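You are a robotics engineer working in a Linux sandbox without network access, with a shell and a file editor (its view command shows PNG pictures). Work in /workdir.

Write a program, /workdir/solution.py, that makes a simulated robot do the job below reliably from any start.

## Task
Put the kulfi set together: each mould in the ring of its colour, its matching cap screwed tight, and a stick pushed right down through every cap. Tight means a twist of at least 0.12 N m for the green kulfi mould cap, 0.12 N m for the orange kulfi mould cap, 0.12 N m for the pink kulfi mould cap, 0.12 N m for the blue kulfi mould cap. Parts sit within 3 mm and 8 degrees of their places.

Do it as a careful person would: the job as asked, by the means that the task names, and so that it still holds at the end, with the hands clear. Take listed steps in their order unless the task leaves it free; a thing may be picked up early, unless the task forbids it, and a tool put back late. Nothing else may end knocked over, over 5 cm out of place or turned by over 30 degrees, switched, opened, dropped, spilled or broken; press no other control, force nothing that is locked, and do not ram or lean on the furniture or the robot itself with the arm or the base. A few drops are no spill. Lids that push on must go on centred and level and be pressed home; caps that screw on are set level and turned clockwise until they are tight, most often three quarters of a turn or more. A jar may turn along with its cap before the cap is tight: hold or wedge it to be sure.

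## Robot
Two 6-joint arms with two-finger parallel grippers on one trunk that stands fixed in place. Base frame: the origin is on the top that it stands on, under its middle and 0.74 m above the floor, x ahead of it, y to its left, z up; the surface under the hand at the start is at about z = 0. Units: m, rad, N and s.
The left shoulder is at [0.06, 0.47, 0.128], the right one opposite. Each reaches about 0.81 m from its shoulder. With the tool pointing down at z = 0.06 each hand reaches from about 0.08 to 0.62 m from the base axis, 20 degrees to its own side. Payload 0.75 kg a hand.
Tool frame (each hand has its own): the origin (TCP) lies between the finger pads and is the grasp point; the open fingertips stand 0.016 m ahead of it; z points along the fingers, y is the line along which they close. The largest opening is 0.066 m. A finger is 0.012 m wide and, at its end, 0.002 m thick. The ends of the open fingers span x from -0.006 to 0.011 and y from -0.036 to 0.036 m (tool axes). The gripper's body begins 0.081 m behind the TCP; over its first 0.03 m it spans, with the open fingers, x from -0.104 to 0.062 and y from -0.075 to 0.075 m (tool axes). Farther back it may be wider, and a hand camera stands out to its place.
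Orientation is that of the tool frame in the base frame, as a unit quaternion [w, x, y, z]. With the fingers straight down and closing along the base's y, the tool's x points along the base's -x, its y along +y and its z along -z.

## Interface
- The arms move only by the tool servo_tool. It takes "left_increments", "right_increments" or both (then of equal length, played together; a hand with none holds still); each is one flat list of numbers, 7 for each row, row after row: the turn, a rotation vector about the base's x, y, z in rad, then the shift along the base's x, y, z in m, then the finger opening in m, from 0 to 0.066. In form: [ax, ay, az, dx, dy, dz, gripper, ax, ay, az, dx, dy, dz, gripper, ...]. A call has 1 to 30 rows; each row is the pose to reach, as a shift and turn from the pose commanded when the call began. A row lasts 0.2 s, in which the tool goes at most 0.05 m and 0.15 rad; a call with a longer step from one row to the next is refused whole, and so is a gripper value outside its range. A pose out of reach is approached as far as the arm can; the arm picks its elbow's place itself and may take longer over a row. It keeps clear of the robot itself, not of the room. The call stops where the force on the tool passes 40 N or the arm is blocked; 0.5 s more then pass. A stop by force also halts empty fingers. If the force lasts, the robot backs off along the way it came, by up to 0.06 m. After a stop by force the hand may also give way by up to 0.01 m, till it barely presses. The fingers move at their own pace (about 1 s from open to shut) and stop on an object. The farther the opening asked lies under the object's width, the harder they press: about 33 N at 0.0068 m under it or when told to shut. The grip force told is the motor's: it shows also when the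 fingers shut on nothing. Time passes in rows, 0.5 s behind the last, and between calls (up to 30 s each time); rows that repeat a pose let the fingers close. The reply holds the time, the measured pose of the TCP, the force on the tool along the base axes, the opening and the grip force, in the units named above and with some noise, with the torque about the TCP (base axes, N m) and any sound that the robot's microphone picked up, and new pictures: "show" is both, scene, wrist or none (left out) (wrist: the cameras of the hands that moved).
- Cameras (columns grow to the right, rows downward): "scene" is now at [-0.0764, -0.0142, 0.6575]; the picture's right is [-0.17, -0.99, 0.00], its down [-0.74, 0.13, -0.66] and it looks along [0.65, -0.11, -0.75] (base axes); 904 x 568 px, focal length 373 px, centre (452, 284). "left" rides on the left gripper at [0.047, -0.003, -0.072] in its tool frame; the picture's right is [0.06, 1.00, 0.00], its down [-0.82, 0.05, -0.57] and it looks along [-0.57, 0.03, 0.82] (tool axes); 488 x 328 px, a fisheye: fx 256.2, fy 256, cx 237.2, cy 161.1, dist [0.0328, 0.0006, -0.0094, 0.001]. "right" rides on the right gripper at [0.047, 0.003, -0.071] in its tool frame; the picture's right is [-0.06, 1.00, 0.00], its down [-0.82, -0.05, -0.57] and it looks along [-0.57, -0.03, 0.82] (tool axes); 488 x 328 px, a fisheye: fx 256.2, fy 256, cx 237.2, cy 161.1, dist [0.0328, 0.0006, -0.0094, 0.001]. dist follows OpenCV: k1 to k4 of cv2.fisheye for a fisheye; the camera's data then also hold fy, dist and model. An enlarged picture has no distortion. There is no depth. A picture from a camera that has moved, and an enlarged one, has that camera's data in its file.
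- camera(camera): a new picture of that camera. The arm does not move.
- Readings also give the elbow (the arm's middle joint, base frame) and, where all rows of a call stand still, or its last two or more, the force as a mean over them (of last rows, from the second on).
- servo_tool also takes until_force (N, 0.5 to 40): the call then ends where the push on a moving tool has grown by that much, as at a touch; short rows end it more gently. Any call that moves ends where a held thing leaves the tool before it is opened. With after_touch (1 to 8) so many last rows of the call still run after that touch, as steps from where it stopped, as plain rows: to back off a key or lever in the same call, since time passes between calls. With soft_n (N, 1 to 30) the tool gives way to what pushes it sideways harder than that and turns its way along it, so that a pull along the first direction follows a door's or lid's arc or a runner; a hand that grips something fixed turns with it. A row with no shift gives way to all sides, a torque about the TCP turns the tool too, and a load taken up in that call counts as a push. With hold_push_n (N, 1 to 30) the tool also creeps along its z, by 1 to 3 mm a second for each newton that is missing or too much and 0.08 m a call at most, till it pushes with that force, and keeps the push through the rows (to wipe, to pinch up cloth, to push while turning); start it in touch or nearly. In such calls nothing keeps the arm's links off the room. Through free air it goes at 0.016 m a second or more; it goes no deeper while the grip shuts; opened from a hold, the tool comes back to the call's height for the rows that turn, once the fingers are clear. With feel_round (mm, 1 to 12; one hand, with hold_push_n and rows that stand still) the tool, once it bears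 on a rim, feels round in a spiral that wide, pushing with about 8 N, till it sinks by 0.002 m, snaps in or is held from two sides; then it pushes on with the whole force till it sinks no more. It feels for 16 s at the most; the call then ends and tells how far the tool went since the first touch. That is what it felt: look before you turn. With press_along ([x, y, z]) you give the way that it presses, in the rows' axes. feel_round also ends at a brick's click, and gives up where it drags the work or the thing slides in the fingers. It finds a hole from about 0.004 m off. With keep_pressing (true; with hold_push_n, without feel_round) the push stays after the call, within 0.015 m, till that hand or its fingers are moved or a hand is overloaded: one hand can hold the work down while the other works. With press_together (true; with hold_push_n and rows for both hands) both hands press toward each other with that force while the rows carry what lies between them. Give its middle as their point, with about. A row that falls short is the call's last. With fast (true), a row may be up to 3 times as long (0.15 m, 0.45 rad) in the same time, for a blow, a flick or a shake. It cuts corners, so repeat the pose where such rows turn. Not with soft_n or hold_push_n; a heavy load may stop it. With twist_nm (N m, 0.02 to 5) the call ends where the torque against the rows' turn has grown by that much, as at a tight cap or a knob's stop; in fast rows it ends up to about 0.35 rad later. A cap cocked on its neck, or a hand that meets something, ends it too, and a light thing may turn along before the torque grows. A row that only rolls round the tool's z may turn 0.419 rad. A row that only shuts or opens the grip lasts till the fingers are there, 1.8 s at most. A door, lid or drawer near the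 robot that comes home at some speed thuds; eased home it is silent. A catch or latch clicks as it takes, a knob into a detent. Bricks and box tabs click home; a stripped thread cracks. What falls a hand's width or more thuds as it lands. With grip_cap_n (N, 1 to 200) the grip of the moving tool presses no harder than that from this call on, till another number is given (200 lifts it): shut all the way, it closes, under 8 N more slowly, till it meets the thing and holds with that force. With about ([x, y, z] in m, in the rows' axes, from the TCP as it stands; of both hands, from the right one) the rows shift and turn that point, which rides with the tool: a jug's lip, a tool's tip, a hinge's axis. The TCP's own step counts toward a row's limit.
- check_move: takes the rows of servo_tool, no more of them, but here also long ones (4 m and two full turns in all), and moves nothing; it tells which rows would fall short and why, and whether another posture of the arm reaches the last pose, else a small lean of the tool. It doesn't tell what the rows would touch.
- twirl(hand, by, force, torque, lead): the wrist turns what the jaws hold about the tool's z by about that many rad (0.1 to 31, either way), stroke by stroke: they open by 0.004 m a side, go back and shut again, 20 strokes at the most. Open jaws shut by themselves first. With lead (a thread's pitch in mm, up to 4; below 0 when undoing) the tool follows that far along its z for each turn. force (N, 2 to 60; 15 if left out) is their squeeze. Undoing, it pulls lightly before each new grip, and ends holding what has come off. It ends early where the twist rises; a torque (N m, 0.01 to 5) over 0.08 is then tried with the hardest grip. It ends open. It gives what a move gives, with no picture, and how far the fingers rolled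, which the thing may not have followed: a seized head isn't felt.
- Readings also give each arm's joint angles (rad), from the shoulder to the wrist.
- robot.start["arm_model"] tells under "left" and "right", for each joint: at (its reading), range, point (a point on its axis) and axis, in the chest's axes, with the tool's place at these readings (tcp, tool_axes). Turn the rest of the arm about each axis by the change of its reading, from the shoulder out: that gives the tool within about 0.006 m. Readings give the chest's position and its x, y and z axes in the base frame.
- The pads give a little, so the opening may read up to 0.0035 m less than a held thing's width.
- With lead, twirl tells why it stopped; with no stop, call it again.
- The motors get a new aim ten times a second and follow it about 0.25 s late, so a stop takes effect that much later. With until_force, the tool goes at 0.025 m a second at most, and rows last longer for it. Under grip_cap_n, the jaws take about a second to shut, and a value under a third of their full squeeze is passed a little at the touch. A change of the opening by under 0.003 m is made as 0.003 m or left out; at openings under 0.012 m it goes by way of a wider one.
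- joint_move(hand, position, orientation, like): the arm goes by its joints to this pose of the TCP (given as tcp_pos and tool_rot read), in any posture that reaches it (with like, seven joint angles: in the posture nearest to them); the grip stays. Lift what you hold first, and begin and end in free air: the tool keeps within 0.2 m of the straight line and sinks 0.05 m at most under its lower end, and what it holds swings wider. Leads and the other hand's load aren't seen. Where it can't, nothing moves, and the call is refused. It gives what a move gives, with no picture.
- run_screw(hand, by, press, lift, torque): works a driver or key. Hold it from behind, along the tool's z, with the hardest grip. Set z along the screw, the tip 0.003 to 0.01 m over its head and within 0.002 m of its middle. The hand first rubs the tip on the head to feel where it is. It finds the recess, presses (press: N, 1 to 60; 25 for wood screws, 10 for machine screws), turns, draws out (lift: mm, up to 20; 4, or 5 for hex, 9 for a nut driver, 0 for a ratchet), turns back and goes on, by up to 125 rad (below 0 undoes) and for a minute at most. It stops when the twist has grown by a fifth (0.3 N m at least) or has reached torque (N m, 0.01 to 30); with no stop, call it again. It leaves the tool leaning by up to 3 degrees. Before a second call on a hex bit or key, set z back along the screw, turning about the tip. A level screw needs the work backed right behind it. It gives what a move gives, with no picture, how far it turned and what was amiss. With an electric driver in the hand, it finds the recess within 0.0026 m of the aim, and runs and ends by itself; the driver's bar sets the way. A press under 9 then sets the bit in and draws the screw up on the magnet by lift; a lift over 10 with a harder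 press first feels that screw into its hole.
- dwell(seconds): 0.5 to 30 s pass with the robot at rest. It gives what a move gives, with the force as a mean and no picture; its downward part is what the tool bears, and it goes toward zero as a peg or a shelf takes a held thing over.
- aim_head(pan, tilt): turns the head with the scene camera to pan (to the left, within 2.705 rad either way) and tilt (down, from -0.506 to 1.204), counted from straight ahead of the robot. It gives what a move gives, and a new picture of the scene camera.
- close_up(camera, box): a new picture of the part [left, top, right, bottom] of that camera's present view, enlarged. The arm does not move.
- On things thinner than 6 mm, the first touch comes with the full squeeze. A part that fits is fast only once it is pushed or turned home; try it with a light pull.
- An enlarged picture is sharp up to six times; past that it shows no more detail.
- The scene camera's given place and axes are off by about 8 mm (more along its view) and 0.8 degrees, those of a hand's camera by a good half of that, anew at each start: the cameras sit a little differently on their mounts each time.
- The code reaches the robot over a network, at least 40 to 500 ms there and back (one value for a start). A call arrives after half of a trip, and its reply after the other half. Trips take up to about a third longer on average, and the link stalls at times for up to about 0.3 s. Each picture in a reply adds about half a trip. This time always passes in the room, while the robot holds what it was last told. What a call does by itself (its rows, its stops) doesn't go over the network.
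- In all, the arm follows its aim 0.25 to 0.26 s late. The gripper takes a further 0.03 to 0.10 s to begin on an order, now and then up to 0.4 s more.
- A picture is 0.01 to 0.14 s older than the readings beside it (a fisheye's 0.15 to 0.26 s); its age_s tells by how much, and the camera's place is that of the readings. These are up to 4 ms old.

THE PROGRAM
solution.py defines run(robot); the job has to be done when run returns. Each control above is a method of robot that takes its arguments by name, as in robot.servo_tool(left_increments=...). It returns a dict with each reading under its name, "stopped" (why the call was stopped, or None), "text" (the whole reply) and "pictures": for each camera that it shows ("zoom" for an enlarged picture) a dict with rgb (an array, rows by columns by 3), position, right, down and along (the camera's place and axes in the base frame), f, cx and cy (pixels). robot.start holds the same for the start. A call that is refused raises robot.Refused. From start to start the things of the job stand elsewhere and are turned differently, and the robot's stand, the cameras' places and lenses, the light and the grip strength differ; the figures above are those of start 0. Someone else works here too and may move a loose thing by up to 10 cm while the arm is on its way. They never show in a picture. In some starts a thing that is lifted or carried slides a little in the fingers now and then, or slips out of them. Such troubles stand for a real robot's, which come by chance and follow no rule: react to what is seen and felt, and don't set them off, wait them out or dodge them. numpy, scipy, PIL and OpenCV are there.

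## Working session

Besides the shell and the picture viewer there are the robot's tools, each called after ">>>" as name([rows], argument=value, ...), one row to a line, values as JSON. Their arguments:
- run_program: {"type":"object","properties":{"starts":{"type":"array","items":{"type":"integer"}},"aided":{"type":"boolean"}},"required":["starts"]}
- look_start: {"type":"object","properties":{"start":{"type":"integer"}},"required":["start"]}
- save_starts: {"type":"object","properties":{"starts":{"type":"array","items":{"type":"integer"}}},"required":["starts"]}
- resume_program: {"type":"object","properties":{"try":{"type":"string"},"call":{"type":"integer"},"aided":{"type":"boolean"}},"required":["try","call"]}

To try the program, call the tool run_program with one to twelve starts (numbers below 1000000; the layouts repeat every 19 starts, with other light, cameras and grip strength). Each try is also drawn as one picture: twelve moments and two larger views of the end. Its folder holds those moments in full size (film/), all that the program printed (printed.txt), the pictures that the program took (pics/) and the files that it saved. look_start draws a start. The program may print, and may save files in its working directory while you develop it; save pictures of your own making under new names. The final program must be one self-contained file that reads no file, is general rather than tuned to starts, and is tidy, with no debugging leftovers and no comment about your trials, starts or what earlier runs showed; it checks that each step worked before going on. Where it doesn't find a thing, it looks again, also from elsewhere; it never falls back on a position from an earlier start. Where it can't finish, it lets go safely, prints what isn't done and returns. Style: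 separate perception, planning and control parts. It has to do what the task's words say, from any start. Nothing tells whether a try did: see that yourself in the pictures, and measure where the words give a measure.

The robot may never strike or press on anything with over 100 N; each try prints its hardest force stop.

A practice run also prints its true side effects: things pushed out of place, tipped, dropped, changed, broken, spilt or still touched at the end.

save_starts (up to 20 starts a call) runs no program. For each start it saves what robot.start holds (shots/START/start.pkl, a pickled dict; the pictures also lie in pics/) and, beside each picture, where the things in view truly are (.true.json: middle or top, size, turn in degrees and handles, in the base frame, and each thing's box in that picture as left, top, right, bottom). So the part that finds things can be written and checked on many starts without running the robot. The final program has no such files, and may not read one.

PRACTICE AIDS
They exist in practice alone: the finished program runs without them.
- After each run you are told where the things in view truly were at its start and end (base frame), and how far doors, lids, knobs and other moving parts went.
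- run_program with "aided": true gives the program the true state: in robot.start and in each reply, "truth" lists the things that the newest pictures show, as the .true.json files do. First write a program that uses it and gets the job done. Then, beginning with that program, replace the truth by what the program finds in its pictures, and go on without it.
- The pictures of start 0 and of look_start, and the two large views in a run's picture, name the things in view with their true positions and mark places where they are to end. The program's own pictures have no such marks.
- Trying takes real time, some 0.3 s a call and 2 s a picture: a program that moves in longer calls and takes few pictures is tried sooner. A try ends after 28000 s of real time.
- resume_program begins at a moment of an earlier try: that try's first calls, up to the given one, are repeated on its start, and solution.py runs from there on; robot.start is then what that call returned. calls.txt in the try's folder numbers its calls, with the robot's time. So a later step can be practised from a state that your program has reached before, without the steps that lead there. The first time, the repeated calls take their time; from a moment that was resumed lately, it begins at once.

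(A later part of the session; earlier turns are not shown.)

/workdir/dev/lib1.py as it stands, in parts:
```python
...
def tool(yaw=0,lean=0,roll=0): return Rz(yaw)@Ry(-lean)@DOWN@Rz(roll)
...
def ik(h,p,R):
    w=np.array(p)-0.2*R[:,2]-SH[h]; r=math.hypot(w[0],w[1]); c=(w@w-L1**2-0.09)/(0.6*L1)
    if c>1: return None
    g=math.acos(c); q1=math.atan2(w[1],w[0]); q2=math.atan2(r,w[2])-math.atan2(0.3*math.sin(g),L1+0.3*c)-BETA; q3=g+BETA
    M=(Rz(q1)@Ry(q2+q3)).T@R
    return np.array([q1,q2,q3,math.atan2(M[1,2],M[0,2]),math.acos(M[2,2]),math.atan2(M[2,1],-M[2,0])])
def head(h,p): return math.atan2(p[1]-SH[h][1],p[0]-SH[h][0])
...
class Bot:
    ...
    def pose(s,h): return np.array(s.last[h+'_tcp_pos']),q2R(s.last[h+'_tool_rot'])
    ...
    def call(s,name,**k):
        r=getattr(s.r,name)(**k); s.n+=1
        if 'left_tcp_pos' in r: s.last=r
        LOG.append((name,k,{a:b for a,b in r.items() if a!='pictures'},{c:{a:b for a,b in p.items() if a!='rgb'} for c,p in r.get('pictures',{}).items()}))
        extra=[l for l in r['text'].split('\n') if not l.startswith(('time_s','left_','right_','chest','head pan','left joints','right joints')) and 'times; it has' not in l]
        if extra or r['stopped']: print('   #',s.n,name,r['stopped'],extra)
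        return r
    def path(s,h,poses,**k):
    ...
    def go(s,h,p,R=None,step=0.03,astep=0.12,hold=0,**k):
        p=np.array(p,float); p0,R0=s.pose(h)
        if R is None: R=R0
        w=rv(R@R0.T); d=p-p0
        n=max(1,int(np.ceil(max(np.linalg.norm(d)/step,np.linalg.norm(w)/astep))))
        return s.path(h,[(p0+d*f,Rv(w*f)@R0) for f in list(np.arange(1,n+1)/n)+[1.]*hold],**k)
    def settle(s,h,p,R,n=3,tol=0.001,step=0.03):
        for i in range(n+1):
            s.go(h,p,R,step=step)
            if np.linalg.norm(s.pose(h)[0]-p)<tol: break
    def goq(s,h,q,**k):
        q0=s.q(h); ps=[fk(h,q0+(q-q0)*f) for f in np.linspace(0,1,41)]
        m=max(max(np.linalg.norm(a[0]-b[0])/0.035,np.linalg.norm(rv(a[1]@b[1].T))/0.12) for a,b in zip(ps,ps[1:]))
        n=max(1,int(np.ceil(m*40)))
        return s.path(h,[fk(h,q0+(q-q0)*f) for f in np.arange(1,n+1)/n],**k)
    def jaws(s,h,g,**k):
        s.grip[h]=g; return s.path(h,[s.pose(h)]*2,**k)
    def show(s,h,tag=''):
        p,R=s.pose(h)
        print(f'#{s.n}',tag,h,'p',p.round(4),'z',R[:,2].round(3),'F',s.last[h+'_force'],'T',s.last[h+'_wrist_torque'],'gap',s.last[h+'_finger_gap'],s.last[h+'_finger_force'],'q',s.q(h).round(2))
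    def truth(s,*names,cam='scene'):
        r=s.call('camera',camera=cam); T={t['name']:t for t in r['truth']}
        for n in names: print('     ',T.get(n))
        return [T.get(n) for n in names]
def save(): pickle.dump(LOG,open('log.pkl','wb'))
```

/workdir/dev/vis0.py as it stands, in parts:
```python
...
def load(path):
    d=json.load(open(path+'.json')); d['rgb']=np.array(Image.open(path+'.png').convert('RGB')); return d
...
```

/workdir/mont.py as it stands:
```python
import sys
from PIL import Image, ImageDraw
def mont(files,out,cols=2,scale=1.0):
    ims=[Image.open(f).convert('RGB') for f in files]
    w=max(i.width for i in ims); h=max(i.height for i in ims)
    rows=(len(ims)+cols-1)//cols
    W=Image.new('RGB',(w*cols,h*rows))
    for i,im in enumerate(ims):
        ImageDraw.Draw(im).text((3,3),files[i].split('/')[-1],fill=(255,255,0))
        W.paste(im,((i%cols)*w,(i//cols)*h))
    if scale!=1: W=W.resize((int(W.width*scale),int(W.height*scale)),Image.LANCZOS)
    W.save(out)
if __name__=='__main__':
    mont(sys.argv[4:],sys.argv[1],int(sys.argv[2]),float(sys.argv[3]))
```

>>> run_program(starts=[5], aided=true)

```text
start 5: the program ran to its end; ended at 103 s after 70 calls; force stops 0; side effects: kulfi green cap is still touched; picture: runs/008_start5/film.png
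truly, at the start (base frame, m): kulfi stand middle [0.296, 0.008, 0.034], turned -98.0 degrees; green kulfi mould middle [0.337, -0.23, 0.051], turned -69.0 degrees; kulfi stick middle [0.168, 0.107, 0.079], turned -86.0 degrees; orange kulfi mould middle [0.355, 0.271, 0.051], turned -89.0 degrees; kulfi stick middle [0.171, 0.072, 0.079], turned -86.0 degrees; pink kulfi mould middle [0.302, 0.364, 0.051], turned -88.0 degrees; kulfi stick middle [0.173, 0.036, 0.079], turned -86.0 degrees; blue kulfi mould middle [0.396, -0.329, 0.051], turned -85.0 degrees; kulfi stick middle [0.176, 0.0, 0.079], turned -86.0 degrees; green kulfi mould cap middle [0.101, 0.217, 0.01], turned -108.0 degrees; orange kulfi mould cap middle [0.282, -0.386, 0.01], turned -142.0 degrees; pink kulfi mould cap middle [0.172, -0.257, 0.01], turned 9.0 degrees; blue kulfi mould cap middle [0.243, 0.266, 0.01], turned 8.0 degrees
truly, at the end (base frame, m): kulfi stand middle [0.296, 0.008, 0.034], turned -98.0 degrees; green kulfi mould middle [0.402, 0.13, 0.051], turned -142.0 degrees; kulfi stick middle [0.168, 0.107, 0.079], turned -86.0 degrees; orange kulfi mould middle [0.355, 0.271, 0.051], turned -89.0 degrees; kulfi stick middle [0.171, 0.072, 0.079], turned -86.0 degrees; pink kulfi mould middle [0.302, 0.364, 0.051], turned -88.0 degrees; kulfi stick middle [0.173, 0.036, 0.079], turned -86.0 degrees; blue kulfi mould middle [0.396, -0.329, 0.051], turned -85.0 degrees; kulfi stick middle [0.176, 0.0, 0.079], turned -86.0 degrees; green kulfi mould cap middle [0.317, 0.132, 0.141], turned -31.0 degrees; orange kulfi mould cap middle [0.282, -0.386, 0.01], turned -142.0 degrees; pink kulfi mould cap middle [0.172, -0.257, 0.01], turned 9.0 degrees; blue kulfi mould cap middle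 [0.243, 0.266, 0.01], turned 8.0 degrees; stick block middle [0.17, 0.055, 0.018], turned -86.0 degrees; leaflet middle [0.527, -0.045, 0.133], turned -80.0 degrees
ne ['taken']
      {'name': 'green kulfi mould', 'centre': [0.248, -0.026, 0.363], 'size': [0.047, 0.045, 0.102], 'yaw': 1.0, 'tilt': 89, 'foot_top_z': [0.332, 0.394]}
   # 40 camera None ['taken']
   # 41 camera None ['taken']
      {'name': 'green kulfi mould', 'centre': [0.295, 0.132, 0.132], 'size': [0.047, 0.045, 0.102], 'yaw': 21.0, 'tilt': 4, 'foot_top_z': [0.079, 0.185]}
#41 over left p [0.3103 0.128  0.1735] z [-0.008  0.012 -1.   ] F [-0.4, 1.0, 0.4] T [0.0, -0.03, -0.01] gap 0.0408 13.9 q [-0.94  0.24  1.44 -0.    1.48 -0.94]
   # 46 camera None ['taken']
      {'name': 'green kulfi mould', 'centre': [0.299, 0.123, 0.119], 'size': [0.047, 0.045, 0.102], 'yaw': 10.0, 'tilt': 4, 'foot_top_z': [0.065, 0.172]}
   # 47 servo_tool stopped in row 3 (left hand): the force on the tool changed by as much as was asked; the commanded pose now lies on the row's line, as far along as the tool got ["stopped in row 3 (left hand): the force on the tool changed by as much as was asked; the commanded pose now lies on the row's line, as far along as the tool got"]
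#47 seat left p [0.329  0.1214 0.1111] z [-0.    -0.002 -1.   ] F [-1.0, 1.4, -0.5] T [0.01, -0.05, 0.0] gap 0.0281 12.9 q [-0.91  0.32  1.53 -0.    1.29 -0.91]
   # 48 camera None ['taken']
      {'name': 'green kulfi mould', 'centre': [0.298, 0.124, 0.119], 'size': [0.047, 0.045, 0.102], 'yaw': 10.0, 'tilt': 5, 'foot_top_z': [0.065, 0.173]}
   # 51 camera None ['taken']
      {'name': 'green kulfi mould', 'centre': [0.402, 0.13, 0.051], 'size': [0.047, 0.045, 0.102], 'yaw': -142.0, 'tilt': 137, 'foot_top_z': [-0.006, 0.108]}
   # 57 camera None ['taken']
#61 capdown left p [0.1015 0.2194 0.0189] z [-0.002  0.01  -1.   ] F [0.4, 0.3, -1.1] T [-0.05, -0.02, -0.06] gap 0.0659 0.1 q [-1.41 -0.05  2.41  0.    0.8  -0.  ]
#62 grip left p [0.101  0.2192 0.019 ] z [-0.004  0.011 -1.   ] F [-0.5, -1.3, -0.1] T [0.05, -0.01, 0.01] gap 0.0497 14.0 q [-1.41 -0.05  2.41 -0.    0.8  -0.  ]
   # 69 camera None ['taken']
   # 70 camera None ['taken']
      {'name': 'green kulfi mould', 'centre': [0.402, 0.13, 0.051], 'size': [0.047, 0.045, 0.102], 'yaw': -142.0, 'tilt': 137, 'foot_top_z': [-0.006, 0.108]}
      {'name': 'green kulfi mould cap', 'centre': [0.317, 0.132, 0.141], 'size': [0.052, 0.052, 0.02], 'yaw': -31.0, 'tilt': 2, 'foot_top_z': [0.13, 0.153]}
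#70 over left p [0.3118 0.1283 0.1509] z [-0.006  0.004 -1.   ] F [-1.9, 2.5, -0.2] T [-0.05, 0.01, 0.06] gap 0.0497 13.9 q [-0.93  0.25  1.5  -0.    1.4  -0.93]
```

```bash
cd /workdir; cat runs/008*/printed.txt | cut -c1-250; ls runs/008*/pics | grep png | tr '\n' ' '
```

```text
#11 grip right p [ 0.3352 -0.2322  0.0428] z [-0.009 -0.01  -1.   ] F [-2.0, -1.5, 0.7] T [-0.06, 0.02, 0.02] gap 0.0421 12.1 q [ 0.71  0.2   1.96 -0.    0.99 -0.  ]
   # 13 camera None ['taken']
      {'name': 'green kulfi mould', 'centre': [0.346, -0.226, 0.263], 'size': [0.047, 0.045, 0.102], 'yaw': -69.0, 'tilt': 180, 'foot_top_z': [0.212, 0.314]}
[ 0.9304 -0.1076  1.923   1.8851  0.6793 -2.7519]
#19 present right p [ 0.2476 -0.016   0.3582] z [-0.009  1.    -0.007] F [-0.3, 0.1, -2.2] T [0.0, 0.0, -0.09] gap 0.0421 13.2 q [ 0.93 -0.11  1.93  1.87  0.68 -2.74]
   # 20 camera None ['taken']
      {'name': 'green kulfi mould', 'centre': [0.244, -0.024, 0.361], 'size': [0.047, 0.045, 0.102], 'yaw': 2.0, 'tilt': 89, 'foot_top_z': [0.33, 0.392]}
[-0.9304 -0.1076  1.923  -1.8851  0.6793  2.7519] -1.0
[-0.9304 -0.1076  1.923  -1.8851  0.6793  1.1811]
   # 26 camera None ['taken']
#26 pre left p [0.2506 0.0648 0.3603] z [-0.002 -1.     0.002] F [-1.6, 0.5, -0.4] T [-0.03, 0.0, 0.07] gap 0.0659 0.0 q [-0.82 -0.23  2.05 -1.83  0.78  1.15]
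#28 at left p [0.2504 0.0147 0.3602] z [ 0.006 -1.    -0.   ] F [-2.7, 3.5, -1.2] T [0.0, -0.01, -0.07] gap 0.0659 0.1 q [-0.93 -0.11  1.92 -1.89  0.67  1.18]
#28  right p [ 0.2487 -0.0162  0.3608] z [-0.002  1.     0.002] F [1.1, -0.3, -0.1] T [-0.02, 0.0, 0.05] gap 0.0421 12.9 q [ 0.93 -0.11  1.93  1.88  0.68 -2.75]
#29 grip left p [0.2492 0.0132 0.3641] z [-0.003 -1.     0.007] F [-0.7, 2.9, 1.2] T [0.09, 0.01, -0.07] gap 0.0427 13.6 q [-0.94 -0.1   1.91 -1.88  0.68  1.18]
   # 32 camera None ['taken']
      {'name': 'green kulfi mould', 'centre': [0.248, -0.026, 0.363], 'size': [0.047, 0.045, 0.102], 'yaw': 1.0, 'tilt': 89, 'foot_top_z': [0.332, 0.394]}
   # 40 camera None ['taken']
   # 41 camera None ['taken']
      {'name': 'green kulfi mould', 'centre': [0.295, 0.132, 0.132], 'size': [0.047, 0.045, 0.102], 'yaw': 21.0, 'tilt': 4, 'foot_top_z': [0.079, 0.185]}
#41 over left p [0.3103 0.128  0.1735] z [-0.008  0.012 -1.   ] F [-0.4, 1.0, 0.4] T [0.0, -0.03, -0.01] gap 0.0408 13.9 q [-0.94  0.24  1.44 -0.    1.48 -0.94]
   # 46 camera None ['taken']
      {'name': 'green kulfi mould', 'centre': [0.299, 0.123, 0.119], 'size': [0.047, 0.045, 0.102], 'yaw': 10.0, 'tilt': 4, 'foot_top_z': [0.065, 0.172]}
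   # 47 servo_tool stopped in row 3 (left hand): the force on the tool changed by as much as was asked; the commanded pose now lies on the row's line, as far along as the tool got ["stopped in row 3 (left hand): the force on the tool changed by as mu
#47 seat left p [0.329  0.1214 0.1111] z [-0.    -0.002 -1.   ] F [-1.0, 1.4, -0.5] T [0.01, -0.05, 0.0] gap 0.0281 12.9 q [-0.91  0.32  1.53 -0.    1.29 -0.91]
   # 48 camera None ['taken']
      {'name': 'green kulfi mould', 'centre': [0.298, 0.124, 0.119], 'size': [0.047, 0.045, 0.102], 'yaw': 10.0, 'tilt': 5, 'foot_top_z': [0.065, 0.173]}
   # 51 camera None ['taken']
      {'name': 'green kulfi mould', 'centre': [0.402, 0.13, 0.051], 'size': [0.047, 0.045, 0.102], 'yaw': -142.0, 'tilt': 137, 'foot_top_z': [-0.006, 0.108]}
   # 57 camera None ['taken']
#61 capdown left p [0.1015 0.2194 0.0189] z [-0.002  0.01  -1.   ] F [0.4, 0.3, -1.1] T [-0.05, -0.02, -0.06] gap 0.0659 0.1 q [-1.41 -0.05  2.41  0.    0.8  -0.  ]
#62 grip left p [0.101  0.2192 0.019 ] z [-0.004  0.011 -1.   ] F [-0.5, -1.3, -0.1] T [0.05, -0.01, 0.01] gap 0.0497 14.0 q [-1.41 -0.05  2.41 -0.    0.8  -0.  ]
   # 69 camera None ['taken']
   # 70 camera None ['taken']
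      {'name': 'green kulfi mould', 'centre': [0.402, 0.13, 0.051], 'size': [0.047, 0.045, 0.102], 'yaw': -142.0, 'tilt': 137, 'foot_top_z': [-0.006, 0.108]}
      {'name': 'green kulfi mould cap', 'centre': [0.317, 0.132, 0.141], 'size': [0.052, 0.052, 0.02], 'yaw': -31.0, 'tilt': 2, 'foot_top_z': [0.13, 0.153]}
#70 over left p [0.3118 0.1283 0.1509] z [-0.006  0.004 -1.   ] F [-1.9, 2.5, -0.2] T [-0.05, 0.01, 0.06] gap 0.0497 13.9 q [-0.93  0.25  1.5  -0.    1.4  -0.93]
000_left.png 000_right.png 000_scene.png 001_scene.png 013_right.png 015_scene.png 023_scene.png 030_left.png 034_left.png 034_scene.png 037_scene.png 047_left.png 048_scene.png 054_scene.png 056_scene.png 059_scene.png 066_left.png 072_left.png 081_left.png 082_scene.png 
```

```bash
cd /workdir; R=runs/008_start5/pics; python3 mont.py v/a.png 3 1 $R/013_right.png $R/030_left.png $R/034_left.png $R/047_left.png $R/066_left.png $R/072_left.png; python3 - <<'E'
from PIL import Image
a=Image.open('/workdir/v/a.png'); W=Image.new('RGB',(a.width,a.height+328)); W.paste(a,(0,0))
for i,(f,b) in enumerate([('034',(330,170,574,334)),('048',(250,150,494,314)),('056',(250,150,494,314))]):
    W.paste(Image.open(f'/workdir/runs/008_start5/pics/{f}_scene.png').crop(b).resize((488,328)),(i*488,a.height))
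W.save('/workdir/v/a.png')
E
```

```text
(no output)
```

View /workdir/v/a.png

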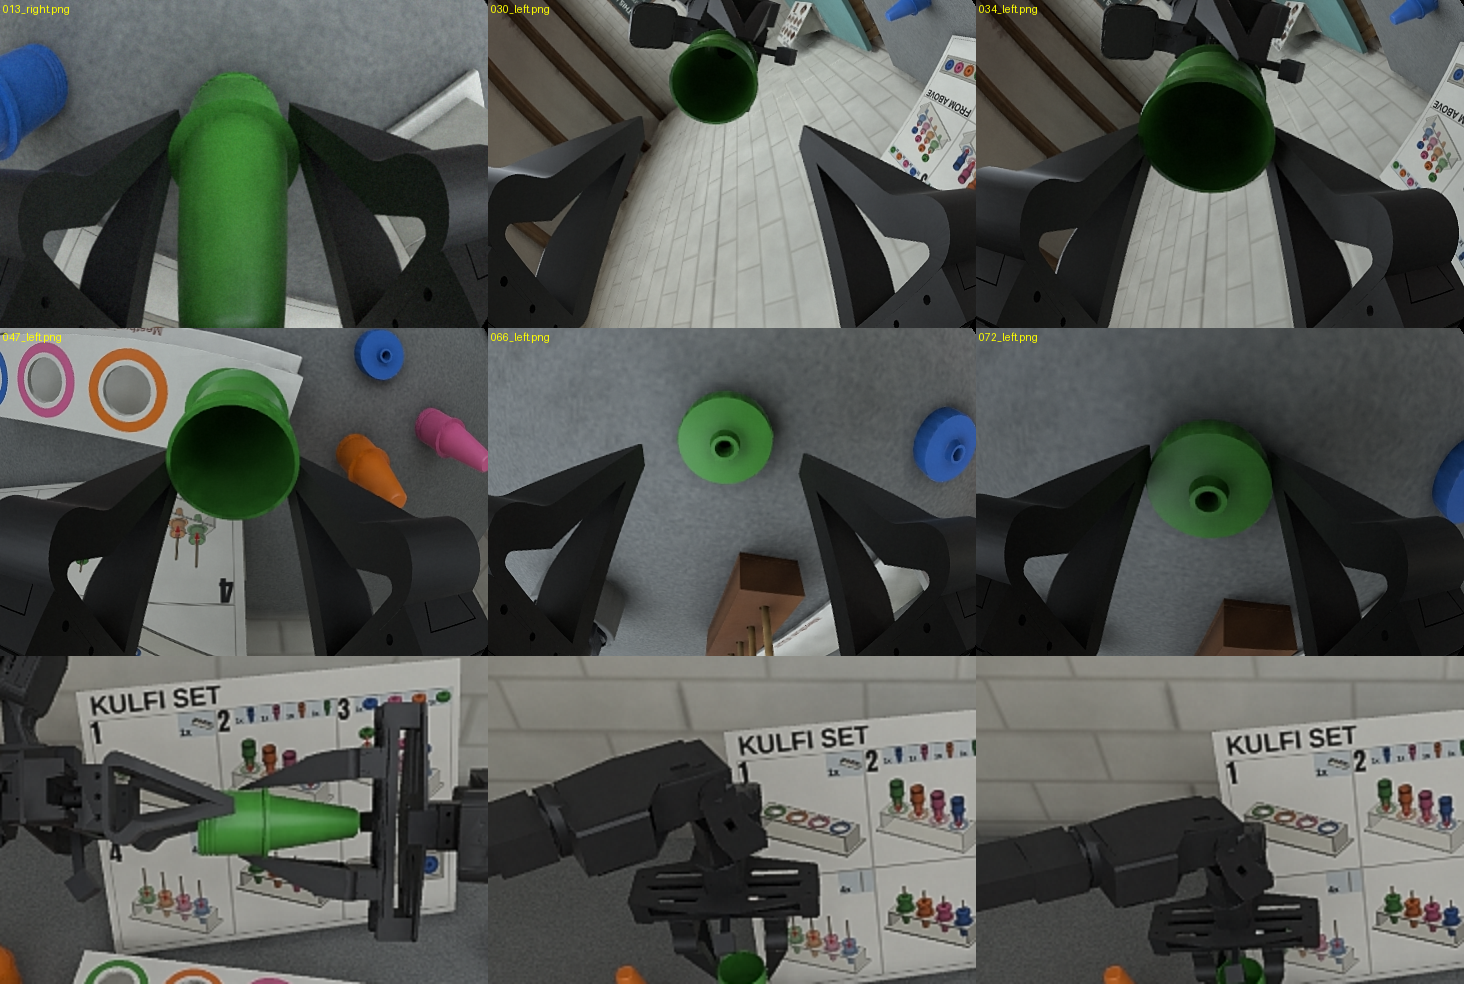

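```bash
cd /workdir; python3 - <<'E'
from PIL import Image
import numpy as np
W=Image.new('RGB',(1464,900))
for i,f in enumerate(['020','023','026']):
    a=np.array(Image.open(f'runs/007_start5/pics/{f}_zoom.png').convert('RGB'))/255.
    W.paste(Image.fromarray((a**0.55*255).astype('uint8')),(i*488,0))
for i,s in enumerate([1,6,9]):
  for j,h in enumerate(['left','right']):
    a=np.array(Image.open(f'shots/{s}/pics/000_{h}.png').convert('RGB').crop((115,85,359,188)).resize((488,206),Image.BICUBIC))/255.
    W.paste(Image.fromarray((a**0.6*255).astype('uint8')),(i*488,488+j*206))
W.save('v/a.png')
import pickle
for s in range(0,19,2):
    d=pickle.load(open(f'shots/{s}/start.pkl','rb'))
    for h in ['left','right']:
        p=d['pictures'][h]
        from scipy.spatial.transform import Rotation as Rot
        q=d[h+'_tool_rot']; R=Rot.from_quat([*q[1:],q[0]]).as_matrix()
        print(s,h,p['f'],p['cx'],p['cy'],p['rgb'].shape,((p['position']-d[h+'_tcp_pos'])@R*1e3).round(1),(p['along']@R).round(3),(p['right']@R).round(3))
E
```

```text
0 left 256.2 237.2 161.1 (328, 488, 3) [ 47.9  -3.8 -71.7] [-0.574  0.036  0.818] [ 0.06   0.998 -0.002]
0 right 256.2 237.2 161.1 (328, 488, 3) [ 46.7   2.1 -70.9] [-0.574 -0.031  0.818] [-0.058  0.998 -0.002]
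2 left 256.2 237.2 161.1 (328, 488, 3) [ 47.5  -2.3 -71.4] [-0.576  0.033  0.817] [ 0.057  0.998 -0.001]
2 right 256.2 237.2 161.1 (328, 488, 3) [ 48.2   3.1 -71.2] [-0.574 -0.036  0.818] [-0.062  0.998  0.001]
4 left 256.2 237.2 161.1 (328, 488, 3) [ 48.4  -1.5 -71.4] [-0.573  0.035  0.819] [ 0.059  0.998 -0.001]
4 right 256.2 237.2 161.1 (328, 488, 3) [ 48.8   2.1 -70.8] [-0.573 -0.032  0.819] [-0.061  0.998 -0.003]
6 left 256.2 237.2 161.1 (328, 488, 3) [ 47.7  -3.6 -71.7] [-0.574  0.034  0.818] [0.061 0.998 0.002]
6 right 256.2 237.2 161.1 (328, 488, 3) [ 46.5   2.4 -70.7] [-0.574 -0.034  0.818] [-0.059  0.998  0.   ]
8 left 256.2 237.2 161.1 (328, 488, 3) [ 48.3  -1.8 -71.5] [-0.575  0.034  0.817] [0.06  0.998 0.001]
8 right 256.2 237.2 161.1 (328, 488, 3) [ 48.7   2.2 -70.6] [-0.575 -0.033  0.818] [-0.06   0.998 -0.001]
10 left 256.2 237.2 161.1 (328, 488, 3) [ 47.4  -1.4 -71.4] [-0.576  0.035  0.817] [0.061 0.998 0.   ]
10 right 256.2 237.2 161.1 (328, 488, 3) [ 48.5   3.6 -70.9] [-0.576 -0.035  0.817] [-0.06   0.998 -0.   ]
12 left 256.2 237.2 161.1 (328, 488, 3) [ 48.3  -3.8 -71.2] [-0.574  0.034  0.818] [0.06  0.998 0.001]
12 right 256.2 237.2 161.1 (328, 488, 3) [ 47.1   1.9 -70.8] [-0.573 -0.035  0.818] [-0.06   0.998  0.001]
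14 left 256.2 237.2 161.1 (328, 488, 3) [ 47.8  -2.4 -71.8] [-0.574  0.036  0.818] [ 0.06   0.998 -0.001]
14 right 256.2 237.2 161.1 (328, 488, 3) [ 48.3   2.4 -70.8] [-0.574 -0.034  0.818] [-0.06   0.998 -0.   ]
16 left 256.2 237.2 161.1 (328, 488, 3) [ 48.2  -2.3 -71.4] [-0.575  0.035  0.818] [0.061 0.998 0.   ]
16 right 256.2 237.2 161.1 (328, 488, 3) [ 48.2   2.6 -70.8] [-0.574 -0.035  0.818] [-0.06   0.998  0.   ]
18 left 256.2 237.2 161.1 (328, 488, 3) [ 48.7  -3.1 -71.5] [-0.573  0.035  0.819] [ 0.061  0.998 -0.   ]
18 right 256.2 237.2 161.1 (328, 488, 3) [ 47.9   1.8 -70.9] [-0.573 -0.036  0.818] [-0.061  0.998  0.001]
```

View /workdir/v/a.png

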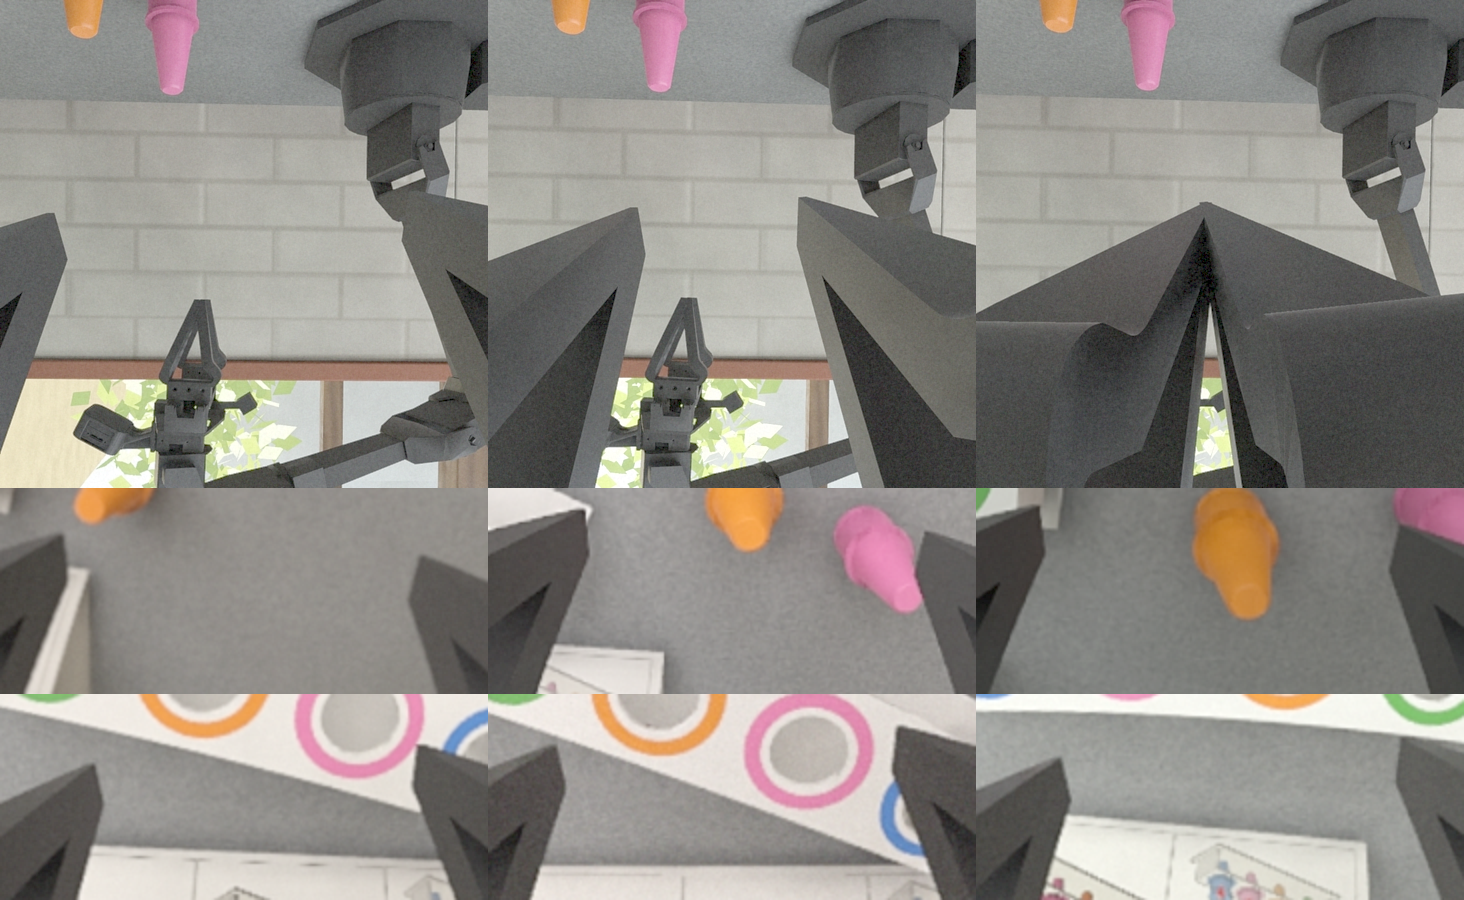

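```bash
cd /workdir; sed -i "s/if extra or r\['stopped'\]: print('   #',s.n,name,r\['stopped'\],extra)/if extra and extra!=['taken']: print('   #',s.n,name,extra)/" dev/lib1.py
cat > dev/e5.py <<'E'
def run(robot):
    b=Bot(robot); A,B='right','left'; M='green kulfi mould'; C=M+' cap'; b.n=26; b.grip[A]=0.0
    RA=tool(np.pi/2,np.pi/2,-np.pi/4); pA=np.array([0.25,-0.015,0.36])
    RB=tool(-np.pi/2,np.pi/2,-np.pi/4); pB=np.array([0.25,0.015,0.36])+0.009*RB[:,0]
    b.settle(B,pB+[0,0.04,0],RB); b.settle(B,pB,RB,step=0.01); b.show(B,'at')
    b.jaws(B,0.0,grip_cap_n=15,show='wrist'); b.show(B,'grip')
    b.jaws(A,0.066); b.go(A,pA-[0,0.09,0],RA,step=0.015); b.truth(M)
    b.goq(A,ik(A,[0.33,-0.45,0.28],tool(0)))
    ring=np.array([0.3127,0.1268,0.068]); R=tool(0)
    b.goq(B,ik(B,ring+UP*0.16,R)); b.settle(B,ring+UP*0.11,R); t,=b.truth(M,cam=B); b.show(B,'over')
    off=ring-np.array(t['centre']); off[2]=0
    b.settle(B,ring+off+UP*0.045,R,step=0.01); b.truth(M,cam=B)
    b.go(B,ring+off+UP*0.015,R,step=0.004,until_force=8); b.show(B,'seat'); b.truth(M,cam=B)
    b.jaws(B,0.066); b.go(B,ring+UP*0.17,R,step=0.02); b.truth(M,cam=B)
    c=np.array([0.101,0.217,0]); R=tool(head(B,c))
    b.goq(B,ik(B,c+UP*0.22,R)); b.settle(B,c+UP*0.06,R); b.settle(B,c+UP*0.02,R,step=0.01); b.show(B,'capdown')
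    b.jaws(B,0.0,grip_cap_n=15); b.show(B,'grip')
    b.go(B,c+UP*0.22,R); R=tool(0)
    b.goq(B,ik(B,ring+UP*0.15,R)); p=ring+UP*0.075
    for i in range(3):
        b.settle(B,p,R,tol=0.0007); m,c=b.truth(M,C,cam=B); b.show(B,'over')
        off=np.array(m['centre'])-c['centre']; off[2]=0
        if np.linalg.norm(off)<0.0011: break
        p=b.pose(B)[0]+off
    save()
E
cat dev/lib1.py dev/e5.py > solution.py
```

```text
(no output)
```

>>> resume_program(try="008_start5", call=26, aided=true)

```text
start 5: the program ran to its end; ended at 113 s after 56 calls; force stops 0; side effects: kulfi green cap is still touched; picture: runs/009_start5/film.png
truly, at the start (base frame, m): kulfi stand middle [0.296, 0.008, 0.034], turned -98.0 degrees; green kulfi mould middle [0.337, -0.23, 0.051], turned -69.0 degrees; kulfi stick middle [0.168, 0.107, 0.079], turned -86.0 degrees; orange kulfi mould middle [0.355, 0.271, 0.051], turned -89.0 degrees; kulfi stick middle [0.171, 0.072, 0.079], turned -86.0 degrees; pink kulfi mould middle [0.302, 0.364, 0.051], turned -88.0 degrees; kulfi stick middle [0.173, 0.036, 0.079], turned -86.0 degrees; blue kulfi mould middle [0.396, -0.329, 0.051], turned -85.0 degrees; kulfi stick middle [0.176, 0.0, 0.079], turned -86.0 degrees; green kulfi mould cap middle [0.101, 0.217, 0.01], turned -108.0 degrees; orange kulfi mould cap middle [0.282, -0.386, 0.01], turned -142.0 degrees; pink kulfi mould cap middle [0.172, -0.257, 0.01], turned 9.0 degrees; blue kulfi mould cap middle [0.243, 0.266, 0.01], turned 8.0 degrees
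truly, at the end (base frame, m): kulfi stand middle [0.296, 0.008, 0.034], turned -98.0 degrees; green kulfi mould middle [0.314, 0.126, 0.061], turned 15.0 degrees; kulfi stick middle [0.168, 0.107, 0.079], turned -86.0 degrees; orange kulfi mould middle [0.355, 0.271, 0.051], turned -89.0 degrees; kulfi stick middle [0.171, 0.072, 0.079], turned -86.0 degrees; pink kulfi mould middle [0.302, 0.364, 0.051], turned -88.0 degrees; kulfi stick middle [0.173, 0.036, 0.079], turned -86.0 degrees; blue kulfi mould middle [0.396, -0.329, 0.051], turned -85.0 degrees; kulfi stick middle [0.176, 0.0, 0.079], turned -86.0 degrees; green kulfi mould cap middle [0.315, 0.126, 0.131], turned -31.0 degrees; orange kulfi mould cap middle [0.282, -0.386, 0.01], turned -142.0 degrees; pink kulfi mould cap middle [0.172, -0.257, 0.01], turned 9.0 degrees; blue kulfi mould cap middle [0.243, 0.266, 0.01], turned 8.0 degrees; stick block middle [0.17, 0.055, 0.018], turned -86.0 degrees; leaflet middle [0.527, -0.045, 0.133], turned -80.0 degrees
14, 0.128, 0.068], 'size': [0.047, 0.045, 0.102], 'yaw': 16.0, 'tilt': 3, 'foot_top_z': [0.015, 0.12]}
   # 52 servo_tool ["stopped in row 5 (left hand): the force on the tool changed by as much as was asked; the commanded pose now lies on the row's line, as far along as the tool got"]
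#52 seat left p [0.3174 0.1227 0.1058] z [ 0.006 -0.006 -1.   ] F [0.1, 0.5, 0.6] T [-0.07, 0.03, -0.04] gap 0.0427 13.2 q [-0.93  0.3   1.58  0.    1.25 -0.93]
      {'name': 'green kulfi mould', 'centre': [0.313, 0.125, 0.063], 'size': [0.047, 0.045, 0.102], 'yaw': 15.0, 'tilt': 4, 'foot_top_z': [0.01, 0.115]}
      {'name': 'green kulfi mould', 'centre': [0.314, 0.126, 0.061], 'size': [0.047, 0.045, 0.102], 'yaw': 15.0, 'tilt': 0, 'foot_top_z': [0.01, 0.112]}
#65 capdown left p [0.1014 0.2185 0.0184] z [ 0.001  0.007 -1.   ] F [0.5, -0.8, -0.3] T [-0.04, -0.05, -0.1] gap 0.0656 0.1 q [-1.41 -0.05  2.41  0.    0.79 -0.  ]
#66 grip left p [0.101  0.2185 0.0184] z [-0.     0.006 -1.   ] F [-1.0, -1.0, 0.2] T [0.0, -0.01, -0.07] gap 0.0497 13.5 q [-1.41 -0.05  2.41 -0.    0.79 -0.  ]
      {'name': 'green kulfi mould', 'centre': [0.314, 0.126, 0.061], 'size': [0.047, 0.045, 0.102], 'yaw': 15.0, 'tilt': 0, 'foot_top_z': [0.01, 0.112]}
      {'name': 'green kulfi mould cap', 'centre': [0.316, 0.131, 0.132], 'size': [0.052, 0.052, 0.02], 'yaw': -31.0, 'tilt': 2, 'foot_top_z': [0.121, 0.144]}
#73 over left p [0.3112 0.1275 0.1408] z [-0.004  0.01  -1.   ] F [-1.0, 1.4, -0.7] T [-0.06, 0.02, 0.06] gap 0.0497 13.3 q [-0.94  0.26  1.52  0.    1.37 -0.94]
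      {'name': 'green kulfi mould', 'centre': [0.314, 0.126, 0.061], 'size': [0.047, 0.045, 0.102], 'yaw': 15.0, 'tilt': 0, 'foot_top_z': [0.01, 0.112]}
      {'name': 'green kulfi mould cap', 'centre': [0.313, 0.125, 0.131], 'size': [0.052, 0.052, 0.02], 'yaw': -31.0, 'tilt': 2, 'foot_top_z': [0.12, 0.143]}
#78 over left p [0.309  0.1213 0.14  ] z [ 0.     0.002 -1.   ] F [0.3, -0.6, -0.5] T [-0.01, -0.03, -0.06] gap 0.0497 13.5 q [-0.95  0.26  1.52 -0.    1.36 -0.95]
      {'name': 'green kulfi mould', 'centre': [0.314, 0.126, 0.061], 'size': [0.047, 0.045, 0.102], 'yaw': 15.0, 'tilt': 0, 'foot_top_z': [0.01, 0.112]}
      {'name': 'green kulfi mould cap', 'centre': [0.315, 0.126, 0.131], 'size': [0.052, 0.052, 0.02], 'yaw': -31.0, 'tilt': 2, 'foot_top_z': [0.12, 0.142]}
#82 over left p [0.3101 0.1223 0.14  ] z [ 0.002  0.    -1.   ] F [1.1, -2.3, -1.3] T [0.05, -0.06, 0.07] gap 0.0497 13.5 q [-0.95  0.26  1.52 -0.    1.36 -0.95]
```

```bash
cd /workdir; cat runs/009*/printed.txt | cut -c1-200 | head -16; tail -3 runs/009*/calls.txt; ls runs/009*/pics | grep png | tr '\n' ' '
```

```text
#34 at left p [0.2434 0.0143 0.3552] z [-0.003 -1.     0.005] F [-1.0, 1.2, 0.9] T [0.08, 0.02, 0.03] gap 0.0659 0.1 q [-0.95 -0.11  1.95 -1.92  0.67  1.22]
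#35 grip left p [0.2418 0.0137 0.3568] z [-0.008 -1.     0.009] F [-1.4, 2.4, 1.1] T [-0.18, -0.03, -0.03] gap 0.0435 13.7 q [-0.95 -0.11  1.94 -1.92  0.68  1.22]
      {'name': 'green kulfi mould', 'centre': [0.248, -0.026, 0.361], 'size': [0.047, 0.045, 0.102], 'yaw': 1.0, 'tilt': 89, 'foot_top_z': [0.33, 0.392]}
      {'name': 'green kulfi mould', 'centre': [0.308, 0.13, 0.133], 'size': [0.047, 0.045, 0.102], 'yaw': 16.0, 'tilt': 3, 'foot_top_z': [0.08, 0.185]}
#46 over left p [0.312  0.1271 0.1762] z [-0.006  0.002 -1.   ] F [-1.0, 0.1, 0.1] T [0.01, -0.05, -0.06] gap 0.0427 13.4 q [-0.94  0.24  1.44 -0.    1.48 -0.94]
      {'name': 'green kulfi mould', 'centre': [0.314, 0.128, 0.068], 'size': [0.047, 0.045, 0.102], 'yaw': 16.0, 'tilt': 3, 'foot_top_z': [0.015, 0.12]}
   # 52 servo_tool ["stopped in row 5 (left hand): the force on the tool changed by as much as was asked; the commanded pose now lies on the row's line, as far along as the tool got"]
#52 seat left p [0.3174 0.1227 0.1058] z [ 0.006 -0.006 -1.   ] F [0.1, 0.5, 0.6] T [-0.07, 0.03, -0.04] gap 0.0427 13.2 q [-0.93  0.3   1.58  0.    1.25 -0.93]
      {'name': 'green kulfi mould', 'centre': [0.313, 0.125, 0.063], 'size': [0.047, 0.045, 0.102], 'yaw': 15.0, 'tilt': 4, 'foot_top_z': [0.01, 0.115]}
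      {'name': 'green kulfi mould', 'centre': [0.314, 0.126, 0.061], 'size': [0.047, 0.045, 0.102], 'yaw': 15.0, 'tilt': 0, 'foot_top_z': [0.01, 0.112]}
#65 capdown left p [0.1014 0.2185 0.0184] z [ 0.001  0.007 -1.   ] F [0.5, -0.8, -0.3] T [-0.04, -0.05, -0.1] gap 0.0656 0.1 q [-1.41 -0.05  2.41  0.    0.79 -0.  ]
#66 grip left p [0.101  0.2185 0.0184] z [-0.     0.006 -1.   ] F [-1.0, -1.0, 0.2] T [0.0, -0.01, -0.07] gap 0.0497 13.5 q [-1.41 -0.05  2.41 -0.    0.79 -0.  ]
      {'name': 'green kulfi mould', 'centre': [0.314, 0.126, 0.061], 'size': [0.047, 0.045, 0.102], 'yaw': 15.0, 'tilt': 0, 'foot_top_z': [0.01, 0.112]}
      {'name': 'green kulfi mould cap', 'centre': [0.316, 0.131, 0.132], 'size': [0.052, 0.052, 0.02], 'yaw': -31.0, 'tilt': 2, 'foot_top_z': [0.121, 0.144]}
#73 over left p [0.3112 0.1275 0.1408] z [-0.004  0.01  -1.   ] F [-1.0, 1.4, -0.7] T [-0.06, 0.02, 0.06] gap 0.0497 13.3 q [-0.94  0.26  1.52  0.    1.37 -0.94]
      {'name': 'green kulfi mould', 'centre': [0.314, 0.126, 0.061], 'size': [0.047, 0.045, 0.102], 'yaw': 15.0, 'tilt': 0, 'foot_top_z': [0.01, 0.112]}
80 111.9 s servo_tool
81 112.8 s servo_tool
82 113.0 s camera
032_left.png 043_left.png 047_scene.png 057_left.png 063_left.png 065_left.png 069_left.png 090_left.png 096_left.png 100_left.png 
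```

```bash
cd /workdir; cat > dev/e6.py <<'E'
def run(robot):
    b=Bot(robot); B='left'; M='green kulfi mould'; C=M+' cap'; b.n=82; b.grip[B]=0.0
    def tr(tag):
        r=b.call('close_up',camera=B,box=[120,20,360,260]); T={t['name']:t for t in r['truth']}
        if M not in T: r=b.call('camera',camera=B); T={t['name']:t for t in r['truth']}
        b.show(B,tag)
        for n in (M,C):
            t=T.get(n); print('    ',t and (t['centre'],t['yaw'],t['tilt'],t['foot_top_z']),end='')
        print()
    p,R=b.pose(B)
    b.go(B,p-UP*0.025,R,step=0.003,until_force=6); tr('touch')
    b.path(B,[b.pose(B)]*8,hold_push_n=6); tr('push')
    for i in range(9):
        p,R=b.pose(B)
        b.go(B,p,R@Rz(0.42),astep=0.1,hold_push_n=6); tr('turn')
    r=b.call('twirl',hand=B,by=12,force=15,torque=0.2,lead=3); tr('twirl')
    save()
E
cat dev/lib1.py dev/e6.py > solution.py
```

```text
(no output)
```

>>> resume_program(try="009_start5", call=82, aided=true)

```text
start 5: the program ran to its end; ended at 192 s after 24 calls; force stops 0; side effects: kulfi green cap is still touched; picture: runs/010_start5/film.png
truly, at the start (base frame, m): kulfi stand middle [0.296, 0.008, 0.034], turned -98.0 degrees; green kulfi mould middle [0.337, -0.23, 0.051], turned -69.0 degrees; kulfi stick middle [0.168, 0.107, 0.079], turned -86.0 degrees; orange kulfi mould middle [0.355, 0.271, 0.051], turned -89.0 degrees; kulfi stick middle [0.171, 0.072, 0.079], turned -86.0 degrees; pink kulfi mould middle [0.302, 0.364, 0.051], turned -88.0 degrees; kulfi stick middle [0.173, 0.036, 0.079], turned -86.0 degrees; blue kulfi mould middle [0.396, -0.329, 0.051], turned -85.0 degrees; kulfi stick middle [0.176, 0.0, 0.079], turned -86.0 degrees; green kulfi mould cap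 middle [0.101, 0.217, 0.01], turned -108.0 degrees; orange kulfi mould cap middle [0.282, -0.386, 0.01], turned -142.0 degrees; pink kulfi mould cap middle [0.172, -0.257, 0.01], turned 9.0 degrees; blue kulfi mould cap middle [0.243, 0.266, 0.01], turned 8.0 degrees
truly, at the end (base frame, m): kulfi stand middle [0.296, 0.008, 0.034], turned -98.0 degrees; green kulfi mould middle [0.311, 0.128, 0.061], turned 5.0 degrees; kulfi stick middle [0.168, 0.107, 0.079], turned -86.0 degrees; orange kulfi mould middle [0.355, 0.271, 0.051], turned -89.0 degrees; kulfi stick middle [0.171, 0.072, 0.079], turned -86.0 degrees; pink kulfi mould middle [0.302, 0.364, 0.051], turned -88.0 degrees; kulfi stick middle [0.173, 0.036, 0.079], turned -86.0 degrees; blue kulfi mould middle [0.396, -0.329, 0.051], turned -85.0 degrees; kulfi stick middle [0.176, 0.0, 0.079], turned -86.0 degrees; green kulfi mould cap middle [0.311, 0.128, 0.116], turned 113.0 degrees; orange kulfi mould cap middle [0.282, -0.386, 0.01], turned -142.0 degrees; pink kulfi mould cap middle [0.172, -0.257, 0.01], turned 9.0 degrees; blue kulfi mould cap middle [0.243, 0.266, 0.01], turned 8.0 degrees; stick block middle [0.17, 0.055, 0.018], turned -86.0 degrees; leaflet middle [0.527, -0.045, 0.133], turned -80.0 degrees
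ft p [0.3112 0.1254 0.1244] z [-0.006 -0.015 -1.   ] F [-1.8, 3.3, 4.4] T [0.16, -0.01, 0.09] gap 0.0497 14.0 q [-0.93  0.26  1.57 -0.01  1.3  -0.1 ]
     ([0.314, 0.125, 0.061], 14.0, 1, [0.01, 0.113])     ([0.314, 0.125, 0.117], -77.0, 1, [0.107, 0.127])
#92 turn left p [0.3128 0.1259 0.1241] z [-0.009 -0.016 -1.   ] F [-2.0, 4.9, 5.2] T [-0.04, -0.13, 0.1] gap 0.0497 13.4 q [-0.93  0.26  1.57 -0.02  1.3   0.32]
     ([0.314, 0.125, 0.061], 14.0, 0, [0.01, 0.112])     ([0.314, 0.125, 0.117], -101.0, 0, [0.106, 0.127])
#94 turn left p [0.3144 0.1267 0.1232] z [-0.012 -0.016 -1.   ] F [-2.1, 5.1, 6.7] T [-0.07, 0.01, 0.12] gap 0.0494 13.1 q [-0.92  0.27  1.57 -0.02  1.3   0.75]
     ([0.314, 0.125, 0.061], 14.0, 0, [0.01, 0.112])     ([0.314, 0.125, 0.116], -125.0, 0, [0.106, 0.126])
#96 turn left p [0.3159 0.1265 0.1228] z [-0.011 -0.02  -1.   ] F [1.1, 3.2, 8.0] T [0.13, 0.1, 0.11] gap 0.0494 12.6 q [-0.92  0.27  1.57 -0.02  1.3   1.16]
     ([0.314, 0.125, 0.061], 13.0, 0, [0.01, 0.112])     ([0.314, 0.125, 0.116], -149.0, 0, [0.106, 0.126])
#98 turn left p [0.3161 0.1261 0.1225] z [-0.012 -0.021 -1.   ] F [0.6, 2.2, 5.1] T [0.15, -0.1, 0.09] gap 0.0494 12.9 q [-0.92  0.27  1.57 -0.02  1.29  1.59]
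     ([0.313, 0.125, 0.061], 12.0, 1, [0.01, 0.113])     ([0.312, 0.126, 0.116], -173.0, 1, [0.106, 0.127])
#100 turn left p [0.3149 0.1252 0.1222] z [-0.016 -0.018 -1.   ] F [-0.5, 2.4, 6.4] T [0.09, -0.04, 0.12] gap 0.0494 14.5 q [-0.92  0.27  1.56 -0.02  1.3   2.  ]
     ([0.311, 0.126, 0.061], 7.0, 1, [0.01, 0.113])     ([0.31, 0.127, 0.116], 163.0, 1, [0.105, 0.127])
#102 turn left p [0.3152 0.1244 0.1223] z [-0.014 -0.021 -1.   ] F [-0.3, 2.2, 6.7] T [0.01, -0.03, 0.09] gap 0.0494 13.8 q [-0.92  0.27  1.56 -0.02  1.3   2.42]
     ([0.311, 0.126, 0.062], 7.0, 2, [0.01, 0.114])     ([0.31, 0.128, 0.116], 139.0, 2, [0.105, 0.128])
#104 turn left p [0.3147 0.1239 0.1225] z [-0.015 -0.02  -1.   ] F [-0.5, 1.4, 6.2] T [0.06, -0.13, 0.11] gap 0.0494 14.3 q [-0.92  0.28  1.56 -0.02  1.3   2.84]
     ([0.311, 0.126, 0.062], 6.0, 3, [0.01, 0.115])     ([0.311, 0.129, 0.117], 114.0, 4, [0.104, 0.129])
   # 105 twirl ['fingers rolled: 0.052', 'strokes: 3', 'stopped: the arm has no room for the strokes']
#106 twirl left p [0.3138 0.1225 0.1109] z [-0.024  0.02  -1.   ] F [-1.1, 0.3, 1.8] T [-0.08, 0.01, 0.08] gap 0.05 14.5 q [-0.94  0.31  1.55 -0.01  1.31  3.06]
     ([0.311, 0.128, 0.061], 5.0, 1, [0.01, 0.113])     ([0.311, 0.128, 0.116], 113.0, 1, [0.105, 0.126])
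```

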